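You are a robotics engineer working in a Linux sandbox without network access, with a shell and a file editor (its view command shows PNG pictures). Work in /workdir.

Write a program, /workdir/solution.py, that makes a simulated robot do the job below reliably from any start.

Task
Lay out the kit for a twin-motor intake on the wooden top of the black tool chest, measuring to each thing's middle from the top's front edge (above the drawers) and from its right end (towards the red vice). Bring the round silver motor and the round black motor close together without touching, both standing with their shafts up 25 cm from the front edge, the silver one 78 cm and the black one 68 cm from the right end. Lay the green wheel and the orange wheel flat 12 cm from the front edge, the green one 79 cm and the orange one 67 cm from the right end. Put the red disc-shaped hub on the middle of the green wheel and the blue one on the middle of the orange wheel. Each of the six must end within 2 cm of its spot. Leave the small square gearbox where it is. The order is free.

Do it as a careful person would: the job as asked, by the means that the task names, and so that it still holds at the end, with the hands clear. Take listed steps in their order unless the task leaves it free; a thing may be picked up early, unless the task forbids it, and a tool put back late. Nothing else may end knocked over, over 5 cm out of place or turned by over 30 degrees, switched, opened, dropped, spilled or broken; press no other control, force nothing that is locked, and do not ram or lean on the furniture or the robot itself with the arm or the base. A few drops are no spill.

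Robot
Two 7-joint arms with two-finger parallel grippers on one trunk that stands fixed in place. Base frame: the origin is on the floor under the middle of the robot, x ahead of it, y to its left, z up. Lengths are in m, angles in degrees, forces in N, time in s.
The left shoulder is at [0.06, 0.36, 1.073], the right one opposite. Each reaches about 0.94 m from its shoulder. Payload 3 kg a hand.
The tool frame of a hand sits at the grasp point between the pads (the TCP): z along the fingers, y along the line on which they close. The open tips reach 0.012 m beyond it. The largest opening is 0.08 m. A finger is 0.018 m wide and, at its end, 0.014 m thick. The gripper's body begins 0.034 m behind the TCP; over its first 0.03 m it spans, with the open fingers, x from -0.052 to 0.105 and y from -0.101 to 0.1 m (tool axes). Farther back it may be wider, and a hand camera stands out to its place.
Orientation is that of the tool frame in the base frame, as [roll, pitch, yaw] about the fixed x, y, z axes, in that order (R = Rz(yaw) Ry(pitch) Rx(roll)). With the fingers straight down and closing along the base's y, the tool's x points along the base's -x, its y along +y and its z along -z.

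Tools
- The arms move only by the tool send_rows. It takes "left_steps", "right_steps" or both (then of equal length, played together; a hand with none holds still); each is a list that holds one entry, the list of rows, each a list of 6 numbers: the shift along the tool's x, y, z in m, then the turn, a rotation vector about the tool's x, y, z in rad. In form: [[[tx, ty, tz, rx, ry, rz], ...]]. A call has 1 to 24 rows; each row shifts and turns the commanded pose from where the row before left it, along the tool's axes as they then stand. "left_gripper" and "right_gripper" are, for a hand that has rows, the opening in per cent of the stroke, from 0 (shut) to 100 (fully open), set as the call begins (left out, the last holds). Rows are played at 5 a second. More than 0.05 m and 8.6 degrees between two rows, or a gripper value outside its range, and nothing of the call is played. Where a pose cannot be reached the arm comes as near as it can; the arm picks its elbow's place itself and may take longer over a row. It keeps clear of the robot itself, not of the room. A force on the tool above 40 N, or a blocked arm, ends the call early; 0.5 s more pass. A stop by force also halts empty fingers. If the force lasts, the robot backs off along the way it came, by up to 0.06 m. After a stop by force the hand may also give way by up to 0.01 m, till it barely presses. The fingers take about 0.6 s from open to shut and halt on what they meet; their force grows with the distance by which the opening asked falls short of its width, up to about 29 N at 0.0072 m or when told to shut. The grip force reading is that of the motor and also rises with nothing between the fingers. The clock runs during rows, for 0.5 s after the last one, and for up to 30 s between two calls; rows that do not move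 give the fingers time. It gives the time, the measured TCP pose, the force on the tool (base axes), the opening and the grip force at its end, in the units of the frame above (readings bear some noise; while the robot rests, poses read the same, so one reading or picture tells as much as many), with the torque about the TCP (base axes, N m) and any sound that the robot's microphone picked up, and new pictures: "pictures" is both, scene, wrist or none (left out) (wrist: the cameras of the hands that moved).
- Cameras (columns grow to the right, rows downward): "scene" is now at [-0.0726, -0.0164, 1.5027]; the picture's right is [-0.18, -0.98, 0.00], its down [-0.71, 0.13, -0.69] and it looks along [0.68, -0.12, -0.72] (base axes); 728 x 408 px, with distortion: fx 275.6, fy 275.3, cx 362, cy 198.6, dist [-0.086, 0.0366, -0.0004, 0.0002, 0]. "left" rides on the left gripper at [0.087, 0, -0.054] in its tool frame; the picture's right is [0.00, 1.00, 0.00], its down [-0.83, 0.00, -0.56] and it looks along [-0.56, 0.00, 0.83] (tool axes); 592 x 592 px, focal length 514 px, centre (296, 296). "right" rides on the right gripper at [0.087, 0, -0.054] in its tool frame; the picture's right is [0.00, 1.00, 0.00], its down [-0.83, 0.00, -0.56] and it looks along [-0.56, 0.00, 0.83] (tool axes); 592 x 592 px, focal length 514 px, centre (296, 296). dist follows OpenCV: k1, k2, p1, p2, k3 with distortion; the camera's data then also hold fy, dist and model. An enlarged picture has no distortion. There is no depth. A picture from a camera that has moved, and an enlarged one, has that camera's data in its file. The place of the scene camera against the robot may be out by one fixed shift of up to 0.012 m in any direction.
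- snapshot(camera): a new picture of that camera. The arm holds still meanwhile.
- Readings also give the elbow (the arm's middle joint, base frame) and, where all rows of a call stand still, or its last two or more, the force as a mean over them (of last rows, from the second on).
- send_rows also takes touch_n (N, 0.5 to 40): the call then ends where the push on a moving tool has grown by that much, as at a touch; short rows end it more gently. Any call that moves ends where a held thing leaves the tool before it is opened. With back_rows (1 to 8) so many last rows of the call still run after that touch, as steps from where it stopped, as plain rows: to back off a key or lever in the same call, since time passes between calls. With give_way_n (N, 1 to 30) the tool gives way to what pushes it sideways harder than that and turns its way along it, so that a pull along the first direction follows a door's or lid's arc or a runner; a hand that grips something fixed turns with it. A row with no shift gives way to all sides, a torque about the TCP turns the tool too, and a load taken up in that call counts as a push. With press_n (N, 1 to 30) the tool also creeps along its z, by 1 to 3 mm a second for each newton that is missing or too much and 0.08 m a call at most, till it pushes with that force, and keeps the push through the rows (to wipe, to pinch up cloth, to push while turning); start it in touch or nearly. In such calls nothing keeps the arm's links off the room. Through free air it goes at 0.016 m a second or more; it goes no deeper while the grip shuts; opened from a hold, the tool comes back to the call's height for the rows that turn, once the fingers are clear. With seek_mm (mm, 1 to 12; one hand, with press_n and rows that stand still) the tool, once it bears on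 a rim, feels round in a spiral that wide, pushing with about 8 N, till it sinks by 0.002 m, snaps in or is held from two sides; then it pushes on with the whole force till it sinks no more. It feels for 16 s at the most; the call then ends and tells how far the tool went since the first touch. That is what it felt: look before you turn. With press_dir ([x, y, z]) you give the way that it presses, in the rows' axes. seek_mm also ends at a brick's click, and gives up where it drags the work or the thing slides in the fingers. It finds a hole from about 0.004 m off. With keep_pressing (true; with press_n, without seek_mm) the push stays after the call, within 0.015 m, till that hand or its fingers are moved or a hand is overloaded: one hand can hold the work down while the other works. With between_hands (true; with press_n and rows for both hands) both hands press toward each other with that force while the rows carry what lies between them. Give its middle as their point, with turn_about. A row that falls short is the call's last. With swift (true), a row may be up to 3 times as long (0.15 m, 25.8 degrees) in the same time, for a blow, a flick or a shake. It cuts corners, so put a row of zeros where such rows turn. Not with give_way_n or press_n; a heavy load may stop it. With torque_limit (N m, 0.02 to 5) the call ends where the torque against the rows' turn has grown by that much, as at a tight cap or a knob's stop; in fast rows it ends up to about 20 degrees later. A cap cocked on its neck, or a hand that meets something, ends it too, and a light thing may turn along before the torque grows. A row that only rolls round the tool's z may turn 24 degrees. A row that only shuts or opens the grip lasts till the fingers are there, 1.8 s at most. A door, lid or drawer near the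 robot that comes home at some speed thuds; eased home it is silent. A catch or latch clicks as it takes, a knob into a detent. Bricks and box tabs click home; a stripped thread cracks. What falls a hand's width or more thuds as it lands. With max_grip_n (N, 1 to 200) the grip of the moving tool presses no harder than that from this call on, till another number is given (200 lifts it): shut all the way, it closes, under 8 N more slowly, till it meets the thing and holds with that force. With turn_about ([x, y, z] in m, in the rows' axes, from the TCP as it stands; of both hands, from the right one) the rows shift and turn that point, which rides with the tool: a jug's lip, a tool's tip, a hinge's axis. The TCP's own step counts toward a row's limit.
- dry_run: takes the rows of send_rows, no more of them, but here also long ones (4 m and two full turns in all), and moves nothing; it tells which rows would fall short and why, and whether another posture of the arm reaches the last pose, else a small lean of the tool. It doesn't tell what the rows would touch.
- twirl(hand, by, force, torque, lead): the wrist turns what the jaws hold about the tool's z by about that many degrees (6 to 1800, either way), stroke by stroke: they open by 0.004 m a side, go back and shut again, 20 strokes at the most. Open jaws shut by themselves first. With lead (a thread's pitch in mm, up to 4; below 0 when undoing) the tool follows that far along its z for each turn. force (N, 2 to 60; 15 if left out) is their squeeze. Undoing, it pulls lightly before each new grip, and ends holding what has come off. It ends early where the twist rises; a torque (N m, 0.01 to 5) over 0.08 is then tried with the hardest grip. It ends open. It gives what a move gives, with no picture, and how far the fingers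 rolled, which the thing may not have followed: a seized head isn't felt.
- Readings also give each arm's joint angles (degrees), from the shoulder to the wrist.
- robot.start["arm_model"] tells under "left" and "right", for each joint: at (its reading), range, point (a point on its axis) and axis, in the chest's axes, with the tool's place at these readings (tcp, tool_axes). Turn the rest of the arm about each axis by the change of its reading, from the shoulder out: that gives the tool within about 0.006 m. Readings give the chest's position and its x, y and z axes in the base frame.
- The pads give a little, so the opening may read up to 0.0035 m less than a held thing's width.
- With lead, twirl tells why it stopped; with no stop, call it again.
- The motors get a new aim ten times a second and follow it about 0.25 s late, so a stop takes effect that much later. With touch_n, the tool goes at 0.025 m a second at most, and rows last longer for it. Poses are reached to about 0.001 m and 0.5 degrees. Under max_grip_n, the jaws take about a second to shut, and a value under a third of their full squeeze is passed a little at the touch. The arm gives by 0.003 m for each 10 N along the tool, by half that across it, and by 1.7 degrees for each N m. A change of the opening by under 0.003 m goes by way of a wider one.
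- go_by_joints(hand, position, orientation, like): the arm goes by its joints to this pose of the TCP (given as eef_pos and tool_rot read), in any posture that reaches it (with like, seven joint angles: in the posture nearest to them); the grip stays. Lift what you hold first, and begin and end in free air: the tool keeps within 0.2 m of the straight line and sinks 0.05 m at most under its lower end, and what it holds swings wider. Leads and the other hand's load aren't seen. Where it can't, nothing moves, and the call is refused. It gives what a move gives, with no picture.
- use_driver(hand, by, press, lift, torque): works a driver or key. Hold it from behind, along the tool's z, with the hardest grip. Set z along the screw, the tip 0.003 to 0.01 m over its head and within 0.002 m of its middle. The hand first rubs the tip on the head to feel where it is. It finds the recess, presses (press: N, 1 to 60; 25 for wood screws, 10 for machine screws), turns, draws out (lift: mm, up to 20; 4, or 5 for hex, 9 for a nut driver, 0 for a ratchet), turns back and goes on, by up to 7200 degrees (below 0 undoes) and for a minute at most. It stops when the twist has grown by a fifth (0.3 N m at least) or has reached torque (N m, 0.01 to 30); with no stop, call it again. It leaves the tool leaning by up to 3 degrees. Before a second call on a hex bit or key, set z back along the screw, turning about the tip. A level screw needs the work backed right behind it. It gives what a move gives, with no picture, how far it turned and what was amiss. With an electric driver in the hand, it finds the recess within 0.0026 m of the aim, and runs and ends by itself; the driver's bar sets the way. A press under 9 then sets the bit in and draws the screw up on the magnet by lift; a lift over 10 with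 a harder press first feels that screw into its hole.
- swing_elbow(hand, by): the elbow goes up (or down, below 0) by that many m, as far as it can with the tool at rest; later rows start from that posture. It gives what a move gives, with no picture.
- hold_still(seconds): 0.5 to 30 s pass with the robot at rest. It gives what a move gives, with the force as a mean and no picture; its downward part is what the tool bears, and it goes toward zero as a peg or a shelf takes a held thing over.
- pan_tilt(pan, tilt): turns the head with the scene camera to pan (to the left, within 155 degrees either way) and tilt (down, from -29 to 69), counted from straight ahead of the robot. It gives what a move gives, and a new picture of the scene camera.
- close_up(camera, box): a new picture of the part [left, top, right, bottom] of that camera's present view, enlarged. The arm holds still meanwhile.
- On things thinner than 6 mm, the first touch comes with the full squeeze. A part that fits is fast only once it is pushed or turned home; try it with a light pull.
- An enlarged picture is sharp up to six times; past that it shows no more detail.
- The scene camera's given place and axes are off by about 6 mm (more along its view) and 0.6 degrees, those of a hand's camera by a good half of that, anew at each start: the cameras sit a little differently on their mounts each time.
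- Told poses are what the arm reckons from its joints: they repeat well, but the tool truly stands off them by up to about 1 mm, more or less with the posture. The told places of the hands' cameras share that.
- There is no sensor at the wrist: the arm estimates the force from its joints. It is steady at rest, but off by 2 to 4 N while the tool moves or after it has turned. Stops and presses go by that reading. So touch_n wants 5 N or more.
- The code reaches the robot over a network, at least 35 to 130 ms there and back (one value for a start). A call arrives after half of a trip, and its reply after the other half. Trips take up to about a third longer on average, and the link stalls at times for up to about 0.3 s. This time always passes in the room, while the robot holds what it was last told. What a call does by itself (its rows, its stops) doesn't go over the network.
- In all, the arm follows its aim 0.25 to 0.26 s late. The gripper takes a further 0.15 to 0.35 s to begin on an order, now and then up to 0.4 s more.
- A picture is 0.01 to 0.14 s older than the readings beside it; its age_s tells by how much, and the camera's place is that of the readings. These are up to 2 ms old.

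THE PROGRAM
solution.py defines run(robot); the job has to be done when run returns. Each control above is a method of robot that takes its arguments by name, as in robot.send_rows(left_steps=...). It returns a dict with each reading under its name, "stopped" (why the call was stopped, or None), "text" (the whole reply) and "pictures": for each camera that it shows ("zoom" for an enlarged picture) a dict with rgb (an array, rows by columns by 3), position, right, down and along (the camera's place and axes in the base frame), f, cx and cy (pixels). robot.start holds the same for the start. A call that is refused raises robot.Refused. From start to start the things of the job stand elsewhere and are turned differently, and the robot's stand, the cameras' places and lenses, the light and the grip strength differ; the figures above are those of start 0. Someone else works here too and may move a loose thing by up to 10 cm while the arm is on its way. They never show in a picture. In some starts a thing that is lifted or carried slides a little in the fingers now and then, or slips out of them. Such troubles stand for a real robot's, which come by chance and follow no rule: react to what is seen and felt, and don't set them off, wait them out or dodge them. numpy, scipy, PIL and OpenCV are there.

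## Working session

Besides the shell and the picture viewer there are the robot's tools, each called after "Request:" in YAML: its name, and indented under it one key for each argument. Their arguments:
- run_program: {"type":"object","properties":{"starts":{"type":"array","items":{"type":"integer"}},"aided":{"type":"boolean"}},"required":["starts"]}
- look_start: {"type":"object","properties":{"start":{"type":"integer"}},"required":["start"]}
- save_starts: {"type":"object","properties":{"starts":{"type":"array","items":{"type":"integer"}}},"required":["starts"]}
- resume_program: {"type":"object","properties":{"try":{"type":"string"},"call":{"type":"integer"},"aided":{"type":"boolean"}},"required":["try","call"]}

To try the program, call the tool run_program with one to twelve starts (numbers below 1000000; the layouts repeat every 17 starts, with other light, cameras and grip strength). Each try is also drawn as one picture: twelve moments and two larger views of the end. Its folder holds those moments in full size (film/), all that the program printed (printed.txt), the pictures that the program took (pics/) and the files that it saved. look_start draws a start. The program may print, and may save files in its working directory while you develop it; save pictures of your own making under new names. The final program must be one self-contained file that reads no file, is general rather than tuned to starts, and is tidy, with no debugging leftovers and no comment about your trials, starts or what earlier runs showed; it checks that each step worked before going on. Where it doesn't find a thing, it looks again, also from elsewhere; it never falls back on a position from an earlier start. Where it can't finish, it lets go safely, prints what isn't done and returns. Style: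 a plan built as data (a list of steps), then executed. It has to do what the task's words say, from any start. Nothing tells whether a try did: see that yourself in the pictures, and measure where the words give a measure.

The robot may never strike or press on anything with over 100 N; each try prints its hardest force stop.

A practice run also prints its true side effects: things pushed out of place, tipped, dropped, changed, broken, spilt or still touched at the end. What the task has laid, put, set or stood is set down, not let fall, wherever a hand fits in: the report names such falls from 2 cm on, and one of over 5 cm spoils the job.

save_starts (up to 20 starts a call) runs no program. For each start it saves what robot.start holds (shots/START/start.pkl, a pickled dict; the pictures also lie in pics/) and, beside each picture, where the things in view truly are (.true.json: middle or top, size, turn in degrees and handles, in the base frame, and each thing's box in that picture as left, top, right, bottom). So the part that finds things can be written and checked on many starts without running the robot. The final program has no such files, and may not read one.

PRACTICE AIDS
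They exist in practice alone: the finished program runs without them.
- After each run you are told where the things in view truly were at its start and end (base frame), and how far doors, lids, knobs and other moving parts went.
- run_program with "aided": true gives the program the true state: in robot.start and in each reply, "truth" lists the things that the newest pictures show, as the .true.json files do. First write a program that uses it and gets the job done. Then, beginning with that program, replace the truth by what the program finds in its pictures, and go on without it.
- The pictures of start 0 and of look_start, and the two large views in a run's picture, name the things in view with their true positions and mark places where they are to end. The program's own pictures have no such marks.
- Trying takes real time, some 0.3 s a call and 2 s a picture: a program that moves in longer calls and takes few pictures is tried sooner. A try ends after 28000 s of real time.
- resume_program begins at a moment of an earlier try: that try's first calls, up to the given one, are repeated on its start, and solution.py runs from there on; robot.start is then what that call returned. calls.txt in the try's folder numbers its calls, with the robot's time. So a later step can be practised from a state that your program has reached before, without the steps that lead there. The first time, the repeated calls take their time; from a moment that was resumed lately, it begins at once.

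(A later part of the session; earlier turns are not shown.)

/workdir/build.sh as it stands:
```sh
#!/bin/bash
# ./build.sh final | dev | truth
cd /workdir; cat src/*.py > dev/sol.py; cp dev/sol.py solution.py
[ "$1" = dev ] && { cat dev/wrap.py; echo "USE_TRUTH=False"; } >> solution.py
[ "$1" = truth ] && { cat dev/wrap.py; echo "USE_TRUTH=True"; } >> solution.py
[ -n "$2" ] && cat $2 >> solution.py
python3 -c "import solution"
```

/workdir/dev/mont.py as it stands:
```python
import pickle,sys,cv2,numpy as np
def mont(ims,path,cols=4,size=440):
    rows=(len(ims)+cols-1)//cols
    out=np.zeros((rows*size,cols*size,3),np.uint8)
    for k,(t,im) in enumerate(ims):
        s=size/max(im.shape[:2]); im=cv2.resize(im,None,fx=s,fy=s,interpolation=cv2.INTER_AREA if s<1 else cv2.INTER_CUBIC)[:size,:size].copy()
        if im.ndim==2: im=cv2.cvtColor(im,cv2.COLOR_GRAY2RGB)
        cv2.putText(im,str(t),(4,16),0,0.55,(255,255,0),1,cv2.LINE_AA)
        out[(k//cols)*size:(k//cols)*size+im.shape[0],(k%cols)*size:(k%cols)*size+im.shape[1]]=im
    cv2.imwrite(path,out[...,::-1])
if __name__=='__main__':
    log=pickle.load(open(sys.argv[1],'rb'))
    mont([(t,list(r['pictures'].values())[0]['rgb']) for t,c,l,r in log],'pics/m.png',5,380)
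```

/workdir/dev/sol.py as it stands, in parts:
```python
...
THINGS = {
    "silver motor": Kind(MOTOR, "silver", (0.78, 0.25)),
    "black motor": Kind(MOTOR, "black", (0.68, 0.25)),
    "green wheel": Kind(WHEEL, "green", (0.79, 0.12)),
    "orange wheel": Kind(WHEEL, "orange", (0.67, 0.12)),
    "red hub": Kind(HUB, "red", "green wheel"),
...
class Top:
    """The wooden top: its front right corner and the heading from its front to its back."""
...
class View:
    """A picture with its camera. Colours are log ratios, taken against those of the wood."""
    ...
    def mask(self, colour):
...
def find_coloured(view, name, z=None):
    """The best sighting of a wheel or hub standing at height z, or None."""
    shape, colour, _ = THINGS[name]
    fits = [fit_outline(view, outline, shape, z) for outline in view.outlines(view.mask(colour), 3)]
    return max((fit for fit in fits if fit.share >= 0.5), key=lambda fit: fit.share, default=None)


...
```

View /workdir/runs/008_start0/film.png

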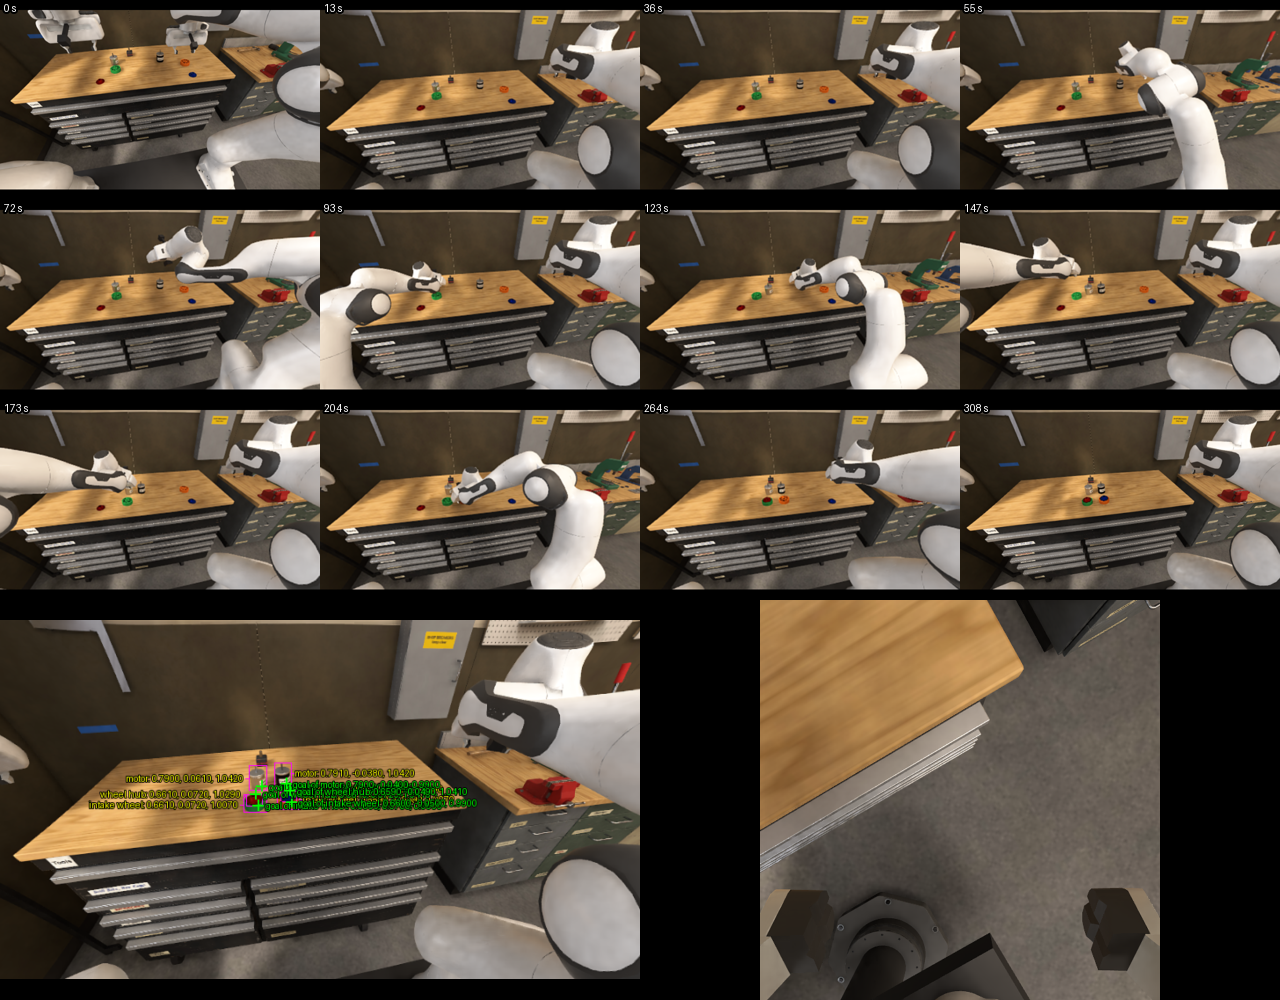

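```bash
cd /workdir
sed -n '48,100p' runs/008_start0/trace.txt | cut -c1-215
```

```text
46 move<swing<travel<look_at<sweep<survey l t80.0 [0.6051, 0.176, 1.313] [-179.9, -56.0, -19.0] F[1.1, -0.6, -0.6] g0.0801 0.1 q[6, -21, 11, 128, 12, 16, -189]  
47 view<look_at<sweep<survey snapshot
      saw green wheel [1.0, 0.8, 1.0] 1.00; red hub [1.8, 2.8, 1.0] 0.75
48 move<swing<travel<look_at<locate<lay l t82.8 [0.8098, 0.1793, 1.2028] [179.9, -34.6, -13.2] F[-0.5, 0.7, 1.1] g0.0801 0.1 q[3, 21, 12, 83, -6, 41, -176]  
49 view<look_at<locate<lay snapshot
      saw green wheel [0.7, 1.3, 1.0] 1.00
50 move<swing<travel<approach<carry<lay l t84.7 [0.8496, 0.1686, 1.1358] [180.0, -35.7, -13.6] F[0.4, -0.4, 0.0] g0.0801 0.0 q[4, 30, 11, 79, -9, 35, -175]  
51 move<approach<carry<lay l t86.3 [0.8502, 0.1693, 1.123] [-180.0, -36.2, -13.5] F[0.1, 1.4, 0.2] g0.0801 0.1 q[4, 31, 11, 80, -9, 32, -174]  
52 view<approach<carry<lay snapshot
      saw 
53 feel_towards<grip<carry<lay l t91.1 [0.85, 0.1691, 1.0483] [-180.0, -36.2, -13.5] F[-0.4, -0.1, -0.8] g0.0801 0.0 q[4, 35, 10, 85, -11, 23, -172]  
54 set_fingers<grip<carry<lay l t93.0 [0.8501, 0.1691, 1.0484] [180.0, -35.9, -13.6] F[0.1, 0.6, -0.2] g0.0592 29.2 q[4, 35, 10, 85, -11, 24, -172]  
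55 move<carry<lay l t94.6 [0.851, 0.1691, 1.0667] [-180.0, -35.8, -13.6] F[1.7, -0.2, -5.1] g0.0592 29.3 q[4, 34, 11, 84, -11, 26, -173]  
      TRUE silver motor [0.85, 0.169, 0.995, 0.0] -> [0.851, 0.169, 1.013, 0.0]
56 move<carry<lay l t97.5 [0.7901, 0.0617, 1.0667] [-179.8, -36.1, -22.6] F[1.6, 0.6, -4.4] g0.0592 28.7 q[9, 29, 14, 92, -14, 23, -171]  
      TRUE silver motor [0.851, 0.169, 1.013, 0.0] -> [0.79, 0.062, 1.013, 0.0]
57 feel_towards<let_go<carry<lay l t99.7 [0.7903, 0.0614, 1.0486] [-179.9, -36.1, -22.5] F[0.1, -0.4, -3.8] g0.0592 29.6 q[9, 30, 14, 92, -15, 21, -170] stopped in row 8 (left hand): the force on the tool changed by
      TRUE silver motor [0.79, 0.062, 1.013, 0.0] -> [0.79, 0.061, 0.995, 0.0]
58 feel_towards<let_go<carry<lay l t100.9 [0.79, 0.0614, 1.0486] [-179.9, -36.1, -22.5] F[-0.7, -0.6, -2.9] g0.0592 29.3 q[9, 30, 14, 92, -15, 21, -170] stopped in row 3 (left hand): the force on the tool changed by
59 set_fingers<let_go<carry<lay l t102.1 [0.79, 0.0613, 1.0488] [-179.9, -36.1, -22.6] F[-0.8, -1.6, 1.4] g0.0801 0.0 q[9, 30, 14, 92, -15, 21, -170]  
60 move<let_go<carry<lay l t104.4 [0.79, 0.0618, 1.078] [-179.9, -36.1, -22.6] F[-1.4, -0.5, 0.0] g0.0801 0.0 q[8, 29, 15, 91, -14, 24, -171]  
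61 move<rise<let_go<carry<lay l t106.0 [0.7896, 0.0615, 1.1361] [-179.9, -36.1, -22.6] F[-0.7, 0.7, -0.6] g0.0801 0.0 q[7, 26, 17, 87, -13, 31, -172]  
62 move<swing<travel<look_at<locate<lay l t107.6 [0.7516, 0.0776, 1.2024] [-179.8, -34.3, -22.2] F[-1.6, -0.7, 0.4] g0.0801 0.1 q[4, 16, 20, 90, -9, 39, -174]  
63 view<look_at<locate<lay snapshot
      saw green wheel [1.1, 2.6, 1.0] 0.75
64 fold_to<park<travel<look_at<locate<lay l t110.3 [0.4404, 0.5802, 1.2762] [179.8, -30.2, 30.2] F[-0.4, 0.2, 1.3] g0.0801 0.1 q[-26, -38, -2, 134, -2, 53, -178]  
65 move<swing<travel<look_at<locate<lay r t114.8 [0.7952, -0.2077, 1.202] [179.9, -34.0, 11.8] F[-0.8, 4.5, -1.2] g0.0801 0.1 q[0, 17, 13, 89, -6, 40, -176]  
66 view<look_at<locate<lay snapshot
      saw 
67 move<swing<travel<approach<carry<lay r t116.8 [0.8361, -0.1992, 1.1363] [-180.0, -36.1, 11.7] F[-0.5, 3.7, -1.0] g0.0801 0.0 q[0, 26, 15, 86, -11, 32, -173]  
68 move<approach<carry<lay r t118.3 [0.8359, -0.1992, 1.123] [-180.0, -36.1, 11.7] F[-0.8, -0.1, 0.5] g0.0801 0.0 q[0, 27, 14, 87, -11, 30, -173]  
69 view<approach<carry<lay snapshot
      saw 
70 feel_towards<grip<carry<lay r t123.0 [0.8363, -0.1986, 1.0482] [-180.0, -36.1, 11.7] F[0.5, 1.3, -0.6] g0.0801 0.0 q[0, 31, 13, 91, -14, 21, -170]  
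71 set_fingers<grip<carry<lay r t124.8 [0.8363, -0.1986, 1.0483] [-179.9, -36.1, 11.6] F[0.9, 1.2, -0.9] g0.0598 29.5 q[0, 31, 13, 91, -14, 21, -170]  
72 move<carry<lay r t126.4 [0.8366, -0.1995, 1.0663] [-179.9, -35.9, 11.6] F[0.9, 0.6, -5.6] g0.0598 29.2 q[0, 30, 14, 90, -14, 24, -171]  
      TRUE black motor [0.836, -0.199, 0.995, 0.0] -> [0.836, -0.2, 1.013, 0.0]
73 move<carry<lay r t129.9 [0.7909, -0.0385, 1.0667] [179.7, -35.8, 35.8] F[0.5, 0.8, -4.5] g0.0598 29.2 q[1, 33, 26, 88, -11, 26, -187]  
      TRUE black motor [0.836, -0.2, 1.013, 0.0] -> [0.79, -0.039, 1.013, 0.0]
74 feel_towards<let_go<carry<lay r t132.1 [0.7908, -0.0375, 1.0483] [180.0, -36.1, 35.6] F[0.0, -0.2, -3.3] g0.0598 29.0 q[1, 34, 26, 89, -11, 23, -187] stopped in row 8 (right hand): the force on the tool changed b
      TRUE black motor [0.79, -0.039, 1.013, 0.0] -> [0.79, -0.038, 0.995, 0.0]
75 feel_towards<let_go<carry<lay r t133.3 [0.791, -0.0376, 1.0484] [179.7, -35.9, 36.3] F[0.5, 0.0, -2.1] g0.0598 29.9 q[1, 35, 26, 89, -12, 24, -188] stopped in row 3 (right hand): the force on the tool changed by 
76 set_fingers<let_go<carry<lay r t134.4 [0.791, -0.0375, 1.0487] [179.7, -35.9, 36.3] F[-0.2, 0.1, 0.4] g0.0798 0.1 q[1, 35, 26, 89, -12, 24, -188]  
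77 move<let_go<carry<lay r t136.6 [0.7905, -0.0378, 1.0786] [179.7, -35.9, 36.3] F[0.7, 0.3, -0.4] g0.0798 0.1 q[0, 33, 27, 87, -11, 27, -188]  
78 move<rise<let_go<carry<lay r t138.2 [0.7902, -0.0383, 1.1359] [179.7, -35.8, 36.3] F[0.3, -0.6, 0.3] g0.0798 0.0 q[0, 30, 29, 83, -10, 34, -188]  
79 move<swing<travel<look_at<locate<lay r t139.9 [0.7532, -0.0551, 1.2022] [-179.8, -34.0, 23.2] F[-0.5, 0.7, 0.9] g0.0798 0.1 q[2, 19, 25, 87, -12, 41, -172]  
80 view<look_at<locate<lay snapshot
      saw 
81 fold_to<park<travel<look_at<locate<lay r t142.6 [0.4408, -0.5793, 1.2763] [-179.7, -30.0, -30.1] F[0.1, 0.4, 0.4] g0.0798 0.1 q[-26, -38, -2, 134, -2, 53, -178]  
82 move<swing<travel<look_at<locate<lay l t147.1 [0.7107, 0.1705, 1.2026] [-180.0, -34.3, -16.3] F[-1.0, -0.4, 2.3] g0.0801 0.1 q[0, 3, 16, 107, -1, 34, -179]  
83 view<look_at<locate<lay snapshot
      saw green wheel [1.7, 1.1, 1.0] 1.00; red hub [1.0, 2.2, 1.0] 1.00
84 move<swing<travel<approach<carry<lay l t149.2 [0.7503, 0.1575, 1.1359] [179.9, -30.1, -16.2] F[-1.9, 0.0, -0.1] g0.0801 0.0 q[1, 14, 16, 101, -6, 35, -175]  
```

Request:
run_program:
  starts: [1,3,5,6,16,29,34,43,59,63,66,31]
  aided: true

```text
start 1: the program ran to its end; ended at 300 s after 164 calls; force stops 0; side effects: none; picture: runs/009_start1/film.png
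truly, at the start (base frame, m): motor middle [0.837, 0.268, 1.042], turned 94.0 degrees; tool chest top top [0.85, 0.07, 0.995], turned -90.0 degrees; motor middle [0.809, -0.184, 1.042], turned 71.0 degrees; intake wheel middle [0.646, 0.057, 1.007], turned 1.0 degrees; intake wheel middle [0.666, -0.081, 1.007], turned 92.0 degrees; wheel hub middle [0.586, 0.298, 1.004], turned -75.0 degrees; wheel hub middle [0.59, -0.341, 1.004], turned -117.0 degrees; gearbox middle [0.941, 0.15, 1.03], turned 0.0 degrees
truly, at the end (base frame, m): motor middle [0.792, 0.111, 1.042], turned 82.0 degrees; tool chest top top [0.85, 0.07, 0.995], turned -90.0 degrees; motor middle [0.791, 0.011, 1.042], turned 85.0 degrees; intake wheel middle [0.661, 0.121, 1.007], turned 7.0 degrees; intake wheel middle [0.66, 0.0, 1.007], turned 98.0 degrees; wheel hub middle [0.66, 0.119, 1.029], turned -91.0 degrees; wheel hub middle [0.66, 0.002, 1.029], turned -87.0 degrees
truly, parts that move: drill bits drawer slides from 0 (shut) to 408 (open) mm: 0 at the start, 0 to 0 on the way, 0 at the end; screwdrivers drawer slides from 0 (shut) to 408 (open) mm: 0 at the start, 0 to 0 on the way, 0 at the end; wrenches drawer slides from 0 (shut) to 408 (open) mm: 0 at the start, 0 to 0 on the way, 0 at the end
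  cal [-3.2  3.7  0. ] [0.16 0.15 0.33] [0.6467 0.0561 0.9954] misfit 0.27
  cal [-2.8 -3.   0.2] [-0.3   0.13 -0.24] [ 0.667  -0.0802  0.9959] misfit 0.33
  top [ 0.5416 -0.6689  0.9956] 0.0
Done: the silver motor lies 1 mm from its spot
Done: the black motor lies 1 mm from its spot
Done: the green wheel lies 1 mm from its spot
Done: the orange wheel lies 3 mm from its spot
Done: the red hub lies 2 mm from its spot
Done: the blue hub lies 1 mm from its spot
  cpu 8 s, 44 pictures

start 3: the program ran to its end; ended at 312 s after 172 calls; force stops 0; side effects: none; picture: runs/009_start3/film.png
truly, at the start (base frame, m): motor middle [0.841, 0.136, 1.042], turned 99.0 degrees; tool chest top top [0.85, 0.02, 0.995], turned -90.0 degrees; motor middle [0.832, -0.197, 1.042], turned 32.0 degrees; intake wheel middle [0.74, 0.214, 1.007], turned 166.0 degrees; intake wheel middle [0.734, -0.313, 1.007], turned -146.0 degrees; wheel hub middle [0.67, 0.379, 1.004], turned -62.0 degrees; wheel hub middle [0.63, -0.427, 1.004], turned 167.0 degrees; gearbox middle [0.98, 0.041, 1.03], turned 0.0 degrees
truly, at the end (base frame, m): motor middle [0.791, 0.06, 1.042], turned 93.0 degrees; tool chest top top [0.85, 0.02, 0.995], turned -90.0 degrees; motor middle [0.791, -0.039, 1.042], turned 59.0 degrees; intake wheel middle [0.661, 0.071, 1.007], turned 152.0 degrees; intake wheel middle [0.659, -0.05, 1.007], turned -122.0 degrees; wheel hub middle [0.663, 0.072, 1.029], turned -89.0 degrees; wheel hub middle [0.659, -0.05, 1.029], turned -160.0 degrees
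truly, parts that move: drill bits drawer slides from 0 (shut) to 408 (open) mm: 0 at the start, 0 to 0 on the way, 0 at the end; screwdrivers drawer slides from 0 (shut) to 408 (open) mm: 0 at the start, 0 to 0 on the way, 0 at the end; wrenches drawer slides from 0 (shut) to 408 (open) mm: 0 at the start, 0 to 0 on the way, 0 at the end
  cal [-2.  -2.1  0.4] [0.14 0.18 0.34] [0.74   0.2148 0.9954] misfit 0.32
  cal [1.3 0.6 4.2] [-0.62  0.06  0.23] [ 0.7344 -0.3136  0.9951] misfit 0.34
  top [ 0.5406 -0.7197  0.9953] -0.03
Done: the silver motor lies 0 mm from its spot
Done: the black motor lies 1 mm from its spot
Done: the green wheel lies 2 mm from its spot
Done: the orange wheel lies 3 mm from its spot
Done: the red hub lies 2 mm from its spot
Done: the blue hub lies 2 mm from its spot
  cpu 9 s, 47 pictures

start 5: the program ran to its end; ended at 310 s after 176 calls; force stops 0; side effects: none; picture: runs/009_start5/film.png
truly, at the start (base frame, m): motor middle [0.832, 0.295, 1.042], turned 11.0 degrees; tool chest top top [0.9, 0.07, 0.995], turned -90.0 degrees; motor middle [0.829, -0.159, 1.042], turned -92.0 degrees; intake wheel middle [0.725, 0.341, 1.007], turned 163.0 degrees; intake wheel middle [0.712, -0.078, 1.007], turned 74.0 degrees; wheel hub middle [0.621, 0.449, 1.004], turned 79.0 degrees; wheel hub middle [0.643, -0.223, 1.004], turned -120.0 degrees
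truly, at the end (base frame, m): motor middle [0.839, 0.111, 1.042], turned -2.0 degrees; tool chest top top [0.9, 0.07, 0.995], turned -90.0 degrees; motor middle [0.842, 0.011, 1.042], turned -70.0 degrees; intake wheel middle [0.709, 0.122, 1.007], turned 156.0 degrees; intake wheel middle [0.71, 0.001, 1.007], turned 80.0 degrees; wheel hub middle [0.709, 0.123, 1.029], turned 50.0 degrees; wheel hub middle [0.715, 0.002, 1.029], turned -106.0 degrees
truly, parts that move: drill bits drawer slides from 0 (shut) to 408 (open) mm: 0 at the start, 0 to 0 on the way, 0 at the end; wrenches drawer slides from 0 (shut) to 408 (open) mm: 0 at the start, 0 to 0 on the way, 0 at the end; screwdrivers drawer slides from 0 (shut) to 408 (open) mm: 0 at the start, 0 to 0 on the way, 0 at the end
  cal [1.9 1.5 2. ] [-0.09 -0.33 -0.39] [0.7265 0.3421 0.9962] misfit 0.26
  cal [ 4.4 -1.6 -1.7] [-0.35  0.16 -0.09] [ 0.712  -0.0774  0.9947] misfit 0.30
  top [ 0.5922 -0.6686  0.9955] 0.13
Done: the silver motor lies 2 mm from its spot
Done: the black motor lies 2 mm from its spot
Done: the green wheel lies 2 mm from its spot
Done: the orange wheel lies 1 mm from its spot
Done: the red hub lies 1 mm from its spot
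Done: the blue hub lies 3 mm from its spot
  cpu 9 s, 49 pictures

start 6: the program ran to its end; ended at 324 s after 188 calls; force stops 0; side effects: none; picture: runs/009_start6/film.png
truly, at the start (base frame, m): motor middle [0.801, 0.338, 1.042], turned -90.0 degrees; tool chest top top [0.85, 0.07, 0.995], turned -90.0 degrees; motor middle [0.805, -0.18, 1.042], turned -96.0 degrees; intake wheel middle [0.66, 0.229, 1.007], turned -10.0 degrees; intake wheel middle [0.657, -0.182, 1.007], turned -75.0 degrees; wheel hub middle [0.658, 0.414, 1.004], turned 133.0 degrees; wheel hub middle [0.691, -0.354, 1.004], turned -168.0 degrees
truly, at the end (base frame, m): motor middle [0.79, 0.112, 1.042], turned -95.0 degrees; tool chest top top [0.85, 0.07, 0.995], turned -90.0 degrees; motor middle [0.789, 0.011, 1.042], turned -82.0 degrees; intake wheel middle [0.662, 0.121, 1.007], turned -18.0 degrees; intake wheel middle [0.657, 0.0, 1.007], turned -57.0 degrees; wheel hub middle [0.663, 0.122, 1.029], turned 107.0 degrees; wheel hub middle [0.656, 0.0, 1.029], turned -137.0 degrees
truly, parts that move: drill bits drawer slides from 0 (shut) to 408 (open) mm: 0 at the start, 0 to 0 on the way, 0 at the end; screwdrivers drawer slides from 0 (shut) to 408 (open) mm: 0 at the start, 0 to 0 on the way, 0 at the end; wrenches drawer slides from 0 (shut) to 408 (open) mm: 0 at the start, 0 to 0 on the way, 0 at the end
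  cal [ 5.5 -1.  -1.2] [-0.1 -0.1  0.4] [0.6591 0.23   0.9965] misfit 0.35
  cal [-0.2 -3.4  1.9] [ 0.   -0.06  0.49] [ 0.6573 -0.1815  0.9949] misfit 0.32
  top [ 0.5405 -0.6688  0.9957] 0.03
silver motor: the silver motor slipped from the fingers; looking again
Done: the silver motor lies 1 mm from its spot
Done: the black motor lies 1 mm from its spot
Done: the green wheel lies 2 mm from its spot
Done: the orange wheel lies 6 mm from its spot
Done: the red hub lies 0 mm from its spot
Done: the blue hub lies 2 mm from its spot
  cpu 10 s, 50 pictures

start 16: the program ran to its end; ended at 305 s after 168 calls; force stops 0; side effects: none; picture: runs/009_start16/film.png
truly, at the start (base frame, m): motor middle [0.822, 0.302, 1.042], turned 33.0 degrees; tool chest top top [0.85, 0.02, 0.995], turned -90.0 degrees; motor middle [0.842, -0.197, 1.042], turned 42.0 degrees; intake wheel middle [0.705, 0.303, 1.007], turned -78.0 degrees; intake wheel middle [0.663, -0.195, 1.007], turned -125.0 degrees; wheel hub middle [0.618, 0.397, 1.004], turned -97.0 degrees; wheel hub middle [0.674, -0.409, 1.004], turned 16.0 degrees
truly, at the end (base frame, m): motor middle [0.791, 0.061, 1.042], turned 15.0 degrees; tool chest top top [0.85, 0.02, 0.995], turned -90.0 degrees; motor middle [0.79, -0.039, 1.042], turned 54.0 degrees; intake wheel middle [0.662, 0.071, 1.007], turned -99.0 degrees; intake wheel middle [0.663, -0.049, 1.007], turned -113.0 degrees; wheel hub middle [0.662, 0.071, 1.029], turned -127.0 degrees; wheel hub middle [0.663, -0.049, 1.029], turned 48.0 degrees
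truly, parts that move: drill bits drawer slides from 0 (shut) to 408 (open) mm: 0 at the start, 0 to 0 on the way, 0 at the end; wrenches drawer slides from 0 (shut) to 408 (open) mm: 0 at the start, 0 to 0 on the way, 0 at the end; screwdrivers drawer slides from 0 (shut) to 408 (open) mm: 0 at the start, 0 to 0 on the way, 0 at the end
  cal [ 2.6  3.5 -2.9] [ 0.33 -0.24  0.11] [0.7042 0.3034 0.9962] misfit 0.32
  cal [ 4.4  0.  11.4] [-0.15  0.33 -0.09] [ 0.6634 -0.1949  0.995 ] misfit 0.37
  top [ 0.5406 -0.719   0.9956] -0.06
Done: the silver motor lies 1 mm from its spot
Done: the black motor lies 1 mm from its spot
Done: the green wheel lies 2 mm from its spot
Done: the orange wheel lies 1 mm from its spot
Done: the red hub lies 0 mm from its spot
Done: the blue hub lies 2 mm from its spot
  cpu 9 s, 46 pictures

start 29: the program ran to its end; ended at 328 s after 191 calls; force stops 0; side effects: none; picture: runs/009_start29/film.png
truly, at the start (base frame, m): motor middle [0.813, 0.313, 1.042], turned -3.0 degrees; tool chest top top [0.85, 0.07, 0.995], turned -90.0 degrees; motor middle [0.829, -0.135, 1.042], turned 53.0 degrees; intake wheel middle [0.72, 0.331, 1.007], turned -163.0 degrees; intake wheel middle [0.729, -0.183, 1.007], turned -78.0 degrees; wheel hub middle [0.601, 0.351, 1.004], turned -115.0 degrees; wheel hub middle [0.605, -0.216, 1.004], turned 150.0 degrees
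truly, at the end (base frame, m): motor middle [0.79, 0.112, 1.042], turned -18.0 degrees; tool chest top top [0.85, 0.07, 0.995], turned -90.0 degrees; motor middle [0.791, 0.011, 1.042], turned 63.0 degrees; intake wheel middle [0.659, 0.122, 1.007], turned 172.0 degrees; intake wheel middle [0.659, 0.001, 1.007], turned -61.0 degrees; wheel hub middle [0.66, 0.121, 1.029], turned -135.0 degrees; wheel hub middle [0.66, 0.0, 1.029], turned 166.0 degrees
truly, parts that move: drill bits drawer slides from 0 (shut) to 408 (open) mm: 0 at the start, 0 to 0 on the way, 0 at the end; wrenches drawer slides from 0 (shut) to 408 (open) mm: 0 at the start, 0 to 0 on the way, 0 at the end; screwdrivers drawer slides from 0 (shut) to 408 (open) mm: 0 at the start, 0 to 0 on the way, 0 at the end
  cal [-1.2  2.1 -1.9] [-0.07  0.09  0.24] [0.7204 0.3298 0.9962] misfit 0.29
  cal [ 2.  -1.5 -0.4] [-0.17 -0.15 -0.32] [ 0.729  -0.1829  0.995 ] misfit 0.30
  top [ 0.541  -0.6687  0.9956] 0.09
Step 'lay' failed: no clear view of the blue hub
Done: the silver motor lies 1 mm from its spot
Done: the black motor lies 1 mm from its spot
Done: the green wheel lies 1 mm from its spot
Done: the orange wheel lies 1 mm from its spot
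Done: the red hub lies 1 mm from its spot
Done: the blue hub lies 4 mm from its spot
  cpu 10 s, 55 pictures

start 34: the program ran to its end; ended at 344 s after 192 calls; force stops 0; side effects: none; picture: runs/009_start34/film.png
truly, at the start (base frame, m): motor middle [0.85, 0.169, 1.042], turned 0.0 degrees; tool chest top top [0.85, 0.02, 0.995], turned -90.0 degrees; motor middle [0.836, -0.199, 1.042], turned -79.0 degrees; intake wheel middle [0.749, 0.156, 1.007], turned 132.0 degrees; intake wheel middle [0.752, -0.388, 1.007], turned 49.0 degrees; wheel hub middle [0.632, 0.254, 1.004], turned -84.0 degrees; wheel hub middle [0.595, -0.394, 1.004], turned 46.0 degrees
truly, at the end (base frame, m): motor middle [0.792, 0.061, 1.042], turned -8.0 degrees; tool chest top top [0.85, 0.02, 0.995], turned -90.0 degrees; motor middle [0.791, -0.039, 1.042], turned -55.0 degrees; intake wheel middle [0.661, 0.071, 1.007], turned 123.0 degrees; intake wheel middle [0.659, -0.05, 1.007], turned 79.0 degrees; wheel hub middle [0.663, 0.071, 1.029], turned -100.0 degrees; wheel hub middle [0.595, -0.394, 1.004], turned 46.0 degrees
truly, parts that move: drill bits drawer slides from 0 (shut) to 408 (open) mm: 0 at the start, 0 to 0 on the way, 0 at the end; screwdrivers drawer slides from 0 (shut) to 408 (open) mm: 0 at the start, 0 to 0 on the way, 0 at the end; wrenches drawer slides from 0 (shut) to 408 (open) mm: 0 at the start, 0 to 0 on the way, 0 at the end
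  cal [-1.   0.7 -5.1] [-0.06 -0.17 -0.09] [0.749  0.1571 0.9964] misfit 0.38
  cal [2.1 0.8 3.3] [0.21 0.01 0.18] [ 0.7526 -0.3882  0.9949] misfit 0.32
  top [ 0.5425 -0.7187  0.9957] 0.04
Step 'lay' failed: no clear view of the blue hub
Step 'lay' failed: no clear view of the blue hub
Step 'lay' failed: no clear view of the blue hub
Step 'lay' failed: no clear view of the blue hub
Done: the silver motor lies 1 mm from its spot
Done: the black motor lies 1 mm from its spot
Done: the green wheel lies 2 mm from its spot
Done: the orange wheel lies 4 mm from its spot
Done: the red hub lies 1 mm from its spot
Not done: the blue hub isn't on its spot
  cpu 13 s, 62 pictures

start 43: the program ran to its end; ended at 397 s after 236 calls; force stops 0; side effects: none; picture: runs/009_start43/film.png
truly, at the start (base frame, m): motor middle [0.846, 0.25, 1.042], turned 128.0 degrees; tool chest top top [0.9, 0.02, 0.995], turned -90.0 degrees; motor middle [0.853, -0.226, 1.042], turned 82.0 degrees; intake wheel middle [0.72, 0.173, 1.007], turned 59.0 degrees; intake wheel middle [0.69, -0.349, 1.007], turned -116.0 degrees; wheel hub middle [0.699, 0.415, 1.004], turned -139.0 degrees; wheel hub middle [0.686, -0.242, 1.004], turned -52.0 degrees
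truly, at the end (base frame, m): motor middle [0.839, 0.061, 1.042], turned 124.0 degrees; tool chest top top [0.9, 0.02, 0.995], turned -90.0 degrees; motor middle [0.839, -0.04, 1.042], turned 106.0 degrees; intake wheel middle [0.712, 0.07, 1.007], turned 50.0 degrees; intake wheel middle [0.709, -0.049, 1.007], turned -92.0 degrees; wheel hub middle [0.712, 0.07, 1.029], turned -164.0 degrees; wheel hub middle [0.686, -0.242, 1.004], turned -52.0 degrees
truly, parts that move: drill bits drawer slides from 0 (shut) to 408 (open) mm: 0 at the start, 0 to 0 on the way, 0 at the end; wrenches drawer slides from 0 (shut) to 408 (open) mm: 0 at the start, 0 to 0 on the way, 0 at the end; screwdrivers drawer slides from 0 (shut) to 408 (open) mm: 0 at the start, 0 to 0 on the way, 0 at the end
  cal [-2.8  0.5 -0.1] [0.06 0.29 0.35] [0.7189 0.1745 0.9955] misfit 0.29
  cal [ 1.6 -0.2 -5.9] [ 0.2  -0.17 -0.27] [ 0.6901 -0.3493  0.9949] misfit 0.51
  top [ 0.59   -0.7195  0.9952] -0.02
silver motor: the left hand didn't get there (stopped in row 8 (left hand): the held thing left the tool; the commanded pose is now the measured one); looking again
Step 'lay' failed: no clear view of the orange wheel
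Step 'lay' failed: no clear view of the orange wheel
Step 'lay' failed: no clear view of the orange wheel
Step 'lay' failed: no clear view of the orange wheel
Step 'lay' failed: no clear view of the orange wheel
Done: the silver motor lies 1 mm from its spot
Done: the black motor lies 1 mm from its spot
Done: the green wheel lies 1 mm from its spot
Done: the orange wheel lies 3 mm from its spot
Done: the red hub lies 1 mm from its spot
Not done: the blue hub isn't on its spot
  cpu 17 s, 78 pictures

start 59: the program ran to its end; ended at 340 s after 195 calls; force stops 0; side effects: none; picture: runs/009_start59/film.png
truly, at the start (base frame, m): motor middle [0.835, 0.14, 1.042], turned 92.0 degrees; tool chest top top [0.85, 0.02, 0.995], turned -90.0 degrees; motor middle [0.853, -0.192, 1.042], turned -174.0 degrees; intake wheel middle [0.781, 0.277, 1.007], turned -143.0 degrees; intake wheel middle [0.742, -0.315, 1.007], turned -122.0 degrees; wheel hub middle [0.659, 0.36, 1.004], turned 57.0 degrees; wheel hub middle [0.608, -0.33, 1.004], turned -31.0 degrees
truly, at the end (base frame, m): motor middle [0.792, 0.06, 1.042], turned 86.0 degrees; tool chest top top [0.85, 0.02, 0.995], turned -90.0 degrees; motor middle [0.791, -0.04, 1.042], turned -162.0 degrees; intake wheel middle [0.66, 0.071, 1.007], turned -163.0 degrees; intake wheel middle [0.661, -0.049, 1.007], turned -99.0 degrees; wheel hub middle [0.66, 0.069, 1.029], turned 31.0 degrees; wheel hub middle [0.608, -0.33, 1.004], turned -31.0 degrees
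truly, parts that move: drill bits drawer slides from 0 (shut) to 408 (open) mm: 0 at the start, 0 to 0 on the way, 0 at the end; screwdrivers drawer slides from 0 (shut) to 408 (open) mm: 0 at the start, 0 to 0 on the way, 0 at the end; wrenches drawer slides from 0 (shut) to 408 (open) mm: 0 at the start, 0 to 0 on the way, 0 at the end
  cal [-0.1 -2.3  3.4] [-0.2   0.22  0.28] [0.7805 0.2753 0.9952] misfit 0.53
  cal [-1.6  2.7 -2.7] [0.23 0.34 0.05] [ 0.7421 -0.3151  0.9961] misfit 0.33
  top [ 0.5422 -0.7206  0.9956] 0.07
Step 'lay' failed: no clear view of the blue hub
Step 'lay' failed: no clear view of the blue hub
Step 'lay' failed: no clear view of the blue hub
Step 'lay' failed: no clear view of the blue hub
Done: the silver motor lies 1 mm from its spot
Done: the black motor lies 1 mm from its spot
Done: the green wheel lies 3 mm from its spot
Done: the orange wheel lies 3 mm from its spot
Done: the red hub lies 2 mm from its spot
Not done: the blue hub isn't on its spot
  cpu 13 s, 63 pictures

start 63: the program ran to its end; ended at 308 s after 167 calls; force stops 0; side effects: none; picture: runs/009_start63/film.png
truly, at the start (base frame, m): motor middle [0.813, 0.313, 1.042], turned -3.0 degrees; tool chest top top [0.85, 0.07, 0.995], turned -90.0 degrees; motor middle [0.829, -0.135, 1.042], turned 53.0 degrees; intake wheel middle [0.72, 0.331, 1.007], turned -163.0 degrees; intake wheel middle [0.729, -0.183, 1.007], turned -78.0 degrees; wheel hub middle [0.601, 0.351, 1.004], turned -115.0 degrees; wheel hub middle [0.605, -0.216, 1.004], turned 150.0 degrees
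truly, at the end (base frame, m): motor middle [0.79, 0.113, 1.042], turned -18.0 degrees; tool chest top top [0.85, 0.07, 0.995], turned -90.0 degrees; motor middle [0.79, 0.013, 1.042], turned 63.0 degrees; intake wheel middle [0.66, 0.123, 1.007], turned 177.0 degrees; intake wheel middle [0.659, 0.003, 1.007], turned -62.0 degrees; wheel hub middle [0.662, 0.124, 1.029], turned -135.0 degrees; wheel hub middle [0.66, 0.005, 1.029], turned 166.0 degrees
truly, parts that move: drill bits drawer slides from 0 (shut) to 408 (open) mm: 0 at the start, 0 to 0 on the way, 0 at the end; wrenches drawer slides from 0 (shut) to 408 (open) mm: 0 at the start, 0 to 0 on the way, 0 at the end; screwdrivers drawer slides from 0 (shut) to 408 (open) mm: 0 at the start, 0 to 0 on the way, 0 at the end
  cal [-2.  -1.7  2.5] [ 0.22  0.59 -0.22] [0.7208 0.3319 0.9953] misfit 0.35
  cal [-1.2 -1.  -0.7] [-0.05  0.27 -0.24] [ 0.7295 -0.1827  0.9947] misfit 0.31
  top [ 0.5415 -0.6677  0.995 ] 0.07
Done: the silver motor lies 1 mm from its spot
Done: the black motor lies 1 mm from its spot
Done: the green wheel lies 2 mm from its spot
Done: the orange wheel lies 2 mm from its spot
Done: the red hub lies 1 mm from its spot
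Done: the blue hub lies 1 mm from its spot
  cpu 8 s, 45 pictures

start 66: the program ran to its end; ended at 299 s after 165 calls; force stops 0; side effects: none; picture: runs/009_start66/film.png
truly, at the start (base frame, m): motor middle [0.868, 0.229, 1.042], turned 175.0 degrees; tool chest top top [0.85, 0.02, 0.995], turned -90.0 degrees; motor middle [0.84, -0.253, 1.042], turned 91.0 degrees; intake wheel middle [0.756, 0.318, 1.007], turned -95.0 degrees; intake wheel middle [0.73, -0.275, 1.007], turned 0.0 degrees; wheel hub middle [0.572, 0.394, 1.004], turned -153.0 degrees; wheel hub middle [0.773, -0.138, 1.004], turned 122.0 degrees
truly, at the end (base frame, m): motor middle [0.79, 0.063, 1.042], turned 162.0 degrees; tool chest top top [0.85, 0.02, 0.995], turned -90.0 degrees; motor middle [0.793, -0.037, 1.042], turned 104.0 degrees; intake wheel middle [0.658, 0.073, 1.007], turned -117.0 degrees; intake wheel middle [0.658, -0.047, 1.007], turned 20.0 degrees; wheel hub middle [0.659, 0.073, 1.029], turned 177.0 degrees; wheel hub middle [0.659, -0.048, 1.029], turned 104.0 degrees
truly, parts that move: drill bits drawer slides from 0 (shut) to 408 (open) mm: 0 at the start, 0 to 0 on the way, 0 at the end; screwdrivers drawer slides from 0 (shut) to 408 (open) mm: 0 at the start, 0 to 0 on the way, 0 at the end; wrenches drawer slides from 0 (shut) to 408 (open) mm: 0 at the start, 0 to 0 on the way, 0 at the end
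  cal [ 2.6  0.3 -8.5] [-0.11 -0.3  -0.13] [0.7576 0.318  0.9966] misfit 0.30
  cal [ 0.1  0.4 -2.7] [-0.17 -0.23  0.12] [ 0.7301 -0.2755  0.9951] misfit 0.38
  top [ 0.5419 -0.7182  0.9958] 0.15
Done: the silver motor lies 1 mm from its spot
Done: the black motor lies 3 mm from its spot
Done: the green wheel lies 2 mm from its spot
Done: the orange wheel lies 1 mm from its spot
Done: the red hub lies 0 mm from its spot
Done: the blue hub lies 2 mm from its spot
  cpu 10 s, 45 pictures

start 31: the program ran to its end; ended at 332 s after 178 calls; force stops 0; side effects: none; picture: runs/009_start31/film.png
truly, at the start (base frame, m): motor middle [0.864, 0.388, 1.042], turned 148.0 degrees; tool chest top top [0.9, 0.07, 0.995], turned -90.0 degrees; motor middle [0.848, -0.133, 1.042], turned -41.0 degrees; intake wheel middle [0.731, 0.237, 1.007], turned 108.0 degrees; intake wheel middle [0.733, -0.102, 1.007], turned 54.0 degrees; wheel hub middle [0.729, 0.36, 1.004], turned -56.0 degrees; wheel hub middle [0.629, -0.323, 1.004], turned 67.0 degrees
truly, at the end (base frame, m): motor middle [0.841, 0.11, 1.042], turned 128.0 degrees; tool chest top top [0.9, 0.07, 0.995], turned -90.0 degrees; motor middle [0.841, 0.011, 1.042], turned -19.0 degrees; intake wheel middle [0.712, 0.121, 1.007], turned 97.0 degrees; intake wheel middle [0.712, 0.001, 1.007], turned 62.0 degrees; wheel hub middle [0.713, 0.122, 1.029], turned -76.0 degrees; wheel hub middle [0.713, 0.004, 1.029], turned 93.0 degrees
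truly, parts that move: drill bits drawer slides from 0 (shut) to 408 (open) mm: 0 at the start, 0 to 0 on the way, 0 at the end; wrenches drawer slides from 0 (shut) to 408 (open) mm: 0 at the start, 0 to 0 on the way, 0 at the end; screwdrivers drawer slides from 0 (shut) to 408 (open) mm: 0 at the start, 0 to 0 on the way, 0 at the end
  cal [-1.3  0.4 -1.2] [-0.29  0.29  0.03] [0.7312 0.2394 0.9954] misfit 0.26
  cal [0.6 1.1 2.4] [-0.27 -0.27  0.32] [ 0.7335 -0.1016  0.9943] misfit 0.33
  top [ 0.5907 -0.6682  0.9949] -0.08
Done: the silver motor lies 2 mm from its spot
Done: the black motor lies 1 mm from its spot
Done: the green wheel lies 2 mm from its spot
Done: the orange wheel lies 1 mm from its spot
Done: the red hub lies 2 mm from its spot
Done: the blue hub lies 3 mm from its spot
  cpu 10 s, 50 pictures
```

```bash
cd /workdir
cat > dev/data.py <<'E'
import pickle,glob,sys,cv2,numpy as np
sys.path.insert(0,'/workdir/dev')
import sol as S
from mont import mont
np.set_printoptions(precision=3,suppress=True,linewidth=200)
def load(pat):
    for f in sorted(glob.glob(f'/workdir/runs/{pat}/log.pkl')):
        L=pickle.load(open(f,'rb'))
        errs={}
        for e in L:
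            if e['err'] is not None and e['err'].any(): errs[e['cam']]=e['err']
        for e in L:
            e['run']=f.split('/')[-2]; e['tag']=e['run'].replace('_start','/')+':'+str(e['n']); e['ferr']=errs.get(e['cam'],np.zeros(6)); e['ftop']=S.Top(*L[-1]['top']) if L[-1]['top'] else None
            yield e
def pic(e):
    p=dict(e['pic']); p['rgb']=cv2.imdecode(p['rgb'],1); return p
def view(e):
    return S.View(pic(e),e['ferr'],e['gap'])
def proj(v,X):
    s=(X-v.eye)@v.axes@v.lens.T; return s[...,:2]/s[...,2:]
def crop(v,X,r,im=None):
    im=v.picture['rgb'] if im is None else im
    u=proj(v,X); k=r*v.f/((X-v.eye)@v.axes[:,2])
    M=np.array([[100/k,0,100-u[0]*100/k],[0,100/k,100-u[1]*100/k]])
    return cv2.warpAffine(im,M,(200,200))
E
python3 - <<'E'
import sys; sys.path.insert(0,'dev')
from data import *
ims=[]
for e in load('009*'):
    if 'locate' not in e['chain'] and 'approach' not in e['chain']: continue
    v=None
    for n in S.COLOURED:
        T=e['truth'][n][:3]; v=v or view(e)
        if np.abs(proj(v,T)-296).max()<150:
            s=S.find_coloured(v,n,T[2])
            if not s or s.share<0.9:
                key=(e['run'],n)
                if sum(k==key for k,_,_ in ims)<2: ims+=[(key,e['tag'],crop(v,T+[0,0,.01],0.06)),(key,n+' %.2f'%(s.share if s else 0),crop(v,T+[0,0,.01],0.06,v.mask(S.THINGS[n].colour)*200))]
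mont([i[1:] for i in ims],'pics/m.png',8,200)
E
grep -h -B3 -A8 "held thing" runs/009_start43/trace.txt | cut -c1-190 | head -14; grep -m1 -A9 "set_fingers<grip" runs/009_start6/trace.txt | cut -c1-190; echo; for f in runs/00[89]*/trace.txt; do grep -B1 TRUE $f | grep -A1 "swing\|approach\|fold\|rise\|snapshot" | cut -c1-130 | sed "s|^|${f:5:11} |"; done | grep -v -- "--$"
```

```text
55 set_fingers<grip<carry<lay l t91.1 [0.8452, 0.2503, 1.0481] [179.9, -36.0, -7.7] F[2.2, 0.1, 2.9] g0.0598 38.3 q[0, 31, 10, 91, -11, 21, -172]  
56 move<carry<lay l t92.6 [0.8454, 0.2497, 1.0652] [179.9, -36.0, -7.7] F[1.9, -0.4, -4.3] g0.0598 38.0 q[-1, 30, 10, 90, -11, 23, -172]  
      TRUE silver motor [0.846, 0.25, 0.995, 0.0] -> [0.846, 0.25, 1.012, 0.0]
57 move<carry<lay l t94.7 [0.8434, 0.1531, 1.0679] [-179.7, -35.9, -15.2] F[1.5, 1.3, 2.0] g0.0076 37.9 q[3, 33, 13, 85, -14, 26, -171] stopped in row 8 (left hand): the held thing left the 
      TRUE silver motor [0.846, 0.25, 1.012, 0.0] -> [0.839, 0.154, 0.995, 0.0]
58 feel_towards<let_go<carry<lay l t95.9 [0.8425, 0.1525, 1.068] [-179.7, -35.9, -15.2] F[-0.4, 0.2, 0.2] g0.0076 38.6 q[3, 33, 13, 85, -14, 26, -171] stopped in row 3 (left hand): the force
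59 set_fingers<let_go<carry<lay l t97.5 [0.8427, 0.1526, 1.0682] [-179.7, -35.9, -15.2] F[-0.6, -0.2, -0.1] g0.0796 0.0 q[3, 33, 13, 85, -14, 26, -171]  
60 move<let_go<carry<lay l t99.7 [0.8427, 0.1528, 1.0978] [-179.7, -35.9, -15.2] F[0.2, 0.4, -0.8] g0.0796 0.0 q[3, 32, 14, 83, -13, 29, -172]  
61 move<rise<let_go<carry<lay l t101.0 [0.8427, 0.153, 1.1353] [-179.7, -35.9, -15.2] F[-1.0, 0.3, 0.2] g0.0796 0.0 q[2, 30, 15, 80, -12, 34, -173]  
62 move<swing<travel<look_at<locate<lay l t102.6 [0.8027, 0.1632, 1.2013] [179.8, -34.3, -14.9] F[0.1, -0.2, -0.5] g0.0796 0.0 q[0, 21, 18, 84, -9, 41, -175]  
63 view<look_at<locate<lay snapshot
      saw green wheel [-2.7, 1.6, 0.2] 0.90
63 set_fingers<grip<carry<lay l t92.9 [0.7536, 0.2717, 1.0478] [179.7, -35.7, -7.0] F[0.8, -0.1, -0.6] g0.0593 25.6 q[-4, 15, 11, 115, -9, 13, -173]  
64 move<carry<lay l t94.5 [0.7548, 0.2717, 1.0669] [179.9, -36.1, -7.1] F[0.6, -1.2, -5.6] g0.0593 25.9 q[-5, 14, 12, 114, -8, 15, -173]  
      TRUE silver motor [0.754, 0.272, 0.995, 0.0] -> [0.755, 0.272, 1.014, 0.0]
65 move<carry<lay l t98.4 [0.7897, 0.111, 1.0685] [-179.7, -36.1, -19.0] F[1.3, 1.5, 3.5] g0.0074 25.7 q[4, 26, 15, 96, -15, 21, -169]  
      TRUE silver motor [0.755, 0.272, 1.014, 0.0] -> [0.78, 0.115, 0.995, 0.0]
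66 feel_towards<let_go<carry<lay l t99.5 [0.7897, 0.1109, 1.0685] [-179.7, -36.2, -19.0] F[0.4, 0.4, 0.3] g0.0074 26.3 q[4, 26, 16, 97, -15, 21, -169] stopped in row 3 (left hand): the force
67 set_fingers<let_go<carry<lay l t100.8 [0.7898, 0.1115, 1.0683] [-179.8, -36.2, -19.1] F[-1.2, -0.3, -1.1] g0.0796 0.1 q[4, 26, 16, 97, -15, 21, -170]  
      TRUE silver motor [0.78, 0.115, 0.995, 0.0] -> [0.779, 0.113, 0.995, 0.0]
68 move<let_go<carry<lay l t103.0 [0.7901, 0.1116, 1.0978] [-179.8, -36.2, -19.1] F[-1.0, -0.5, -1.0] g0.0796 0.0 q[3, 24, 17, 95, -14, 25, -171]  
69 move<rise<let_go<carry<lay l t104.4 [0.7898, 0.1114, 1.1363] [-179.8, -36.2, -19.0] F[-0.8, -0.7, -0.5] g0.0796 0.1 q[2, 23, 18, 92, -13, 30, -172]  

009_start29 87 move<approach<carry<lay l t151.2 [0.7206, 0.3296, 1.0537] [179.8, -22.0, -2.5] F[-1.2, -0.8, 0.2] g0.0797 0.0 q[-8, 11, 11, 114
009_start29       TRUE green wheel [0.72, 0.331, 0.995, 0.0] -> [0.791, 0.388, 0.995, 0.0]
009_start3/ 68 move<swing<travel<approach<carry<lay r t117.4 [0.8324, -0.1969, 1.1355] [-179.9, -35.9, 12.0] F[3.9, -1.2, 3.0] g0.08 0.2 q[0, 
009_start3/       TRUE black motor [0.832, -0.197, 0.995, 0.0] -> [0.875, -0.25, 0.995, 0.0]
009_start3/ 69 move<approach<carry<lay r t118.9 [0.832, -0.197, 1.1228] [-179.9, -35.9, 11.9] F[-0.5, -1.1, -0.2] g0.08 0.1 q[0, 26, 15, 88, -
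009_start3/       TRUE black motor [0.875, -0.25, 0.995, 0.0] -> [0.883, -0.261, 0.995, 0.0]
009_start31 90 move<approach<carry<lay l t165.8 [0.7307, 0.2383, 1.0521] [-179.8, -21.7, -10.4] F[0.5, 0.0, -0.2] g0.0797 0.1 q[-2, 14, 13, 10
009_start31       TRUE green wheel [0.731, 0.237, 0.995, 0.0] -> [0.672, 0.271, 0.995, 0.0]
009_start43 64 move<swing<travel<approach<carry<lay l t104.5 [0.8386, 0.1539, 1.1354] [-179.7, -36.0, -14.6] F[-2.1, -0.6, -0.6] g0.0796 0.0 q
009_start43       TRUE silver motor [0.838, 0.153, 0.995, 0.0] -> [0.773, 0.116, 0.995, 0.0]
009_start5/ 89 move<approach<carry<lay l t154.6 [0.7265, 0.3422, 1.0528] [-179.6, -21.8, -1.5] F[1.1, -1.1, 1.1] g0.0799 0.0 q[-8, 12, 10, 113
009_start5/       TRUE green wheel [0.725, 0.341, 0.995, 0.0] -> [0.682, 0.26, 0.995, 0.0]
009_start6/ 51 move<swing<travel<approach<carry<lay l t77.4 [0.8011, 0.3377, 1.1354] [-179.8, -36.1, -1.6] F[0.2, 0.0, 0.2] g0.08 0.2 q[-7, 16
009_start6/       TRUE silver motor [0.801, 0.338, 0.995, 0.0] -> [0.754, 0.272, 0.995, 0.0]
```

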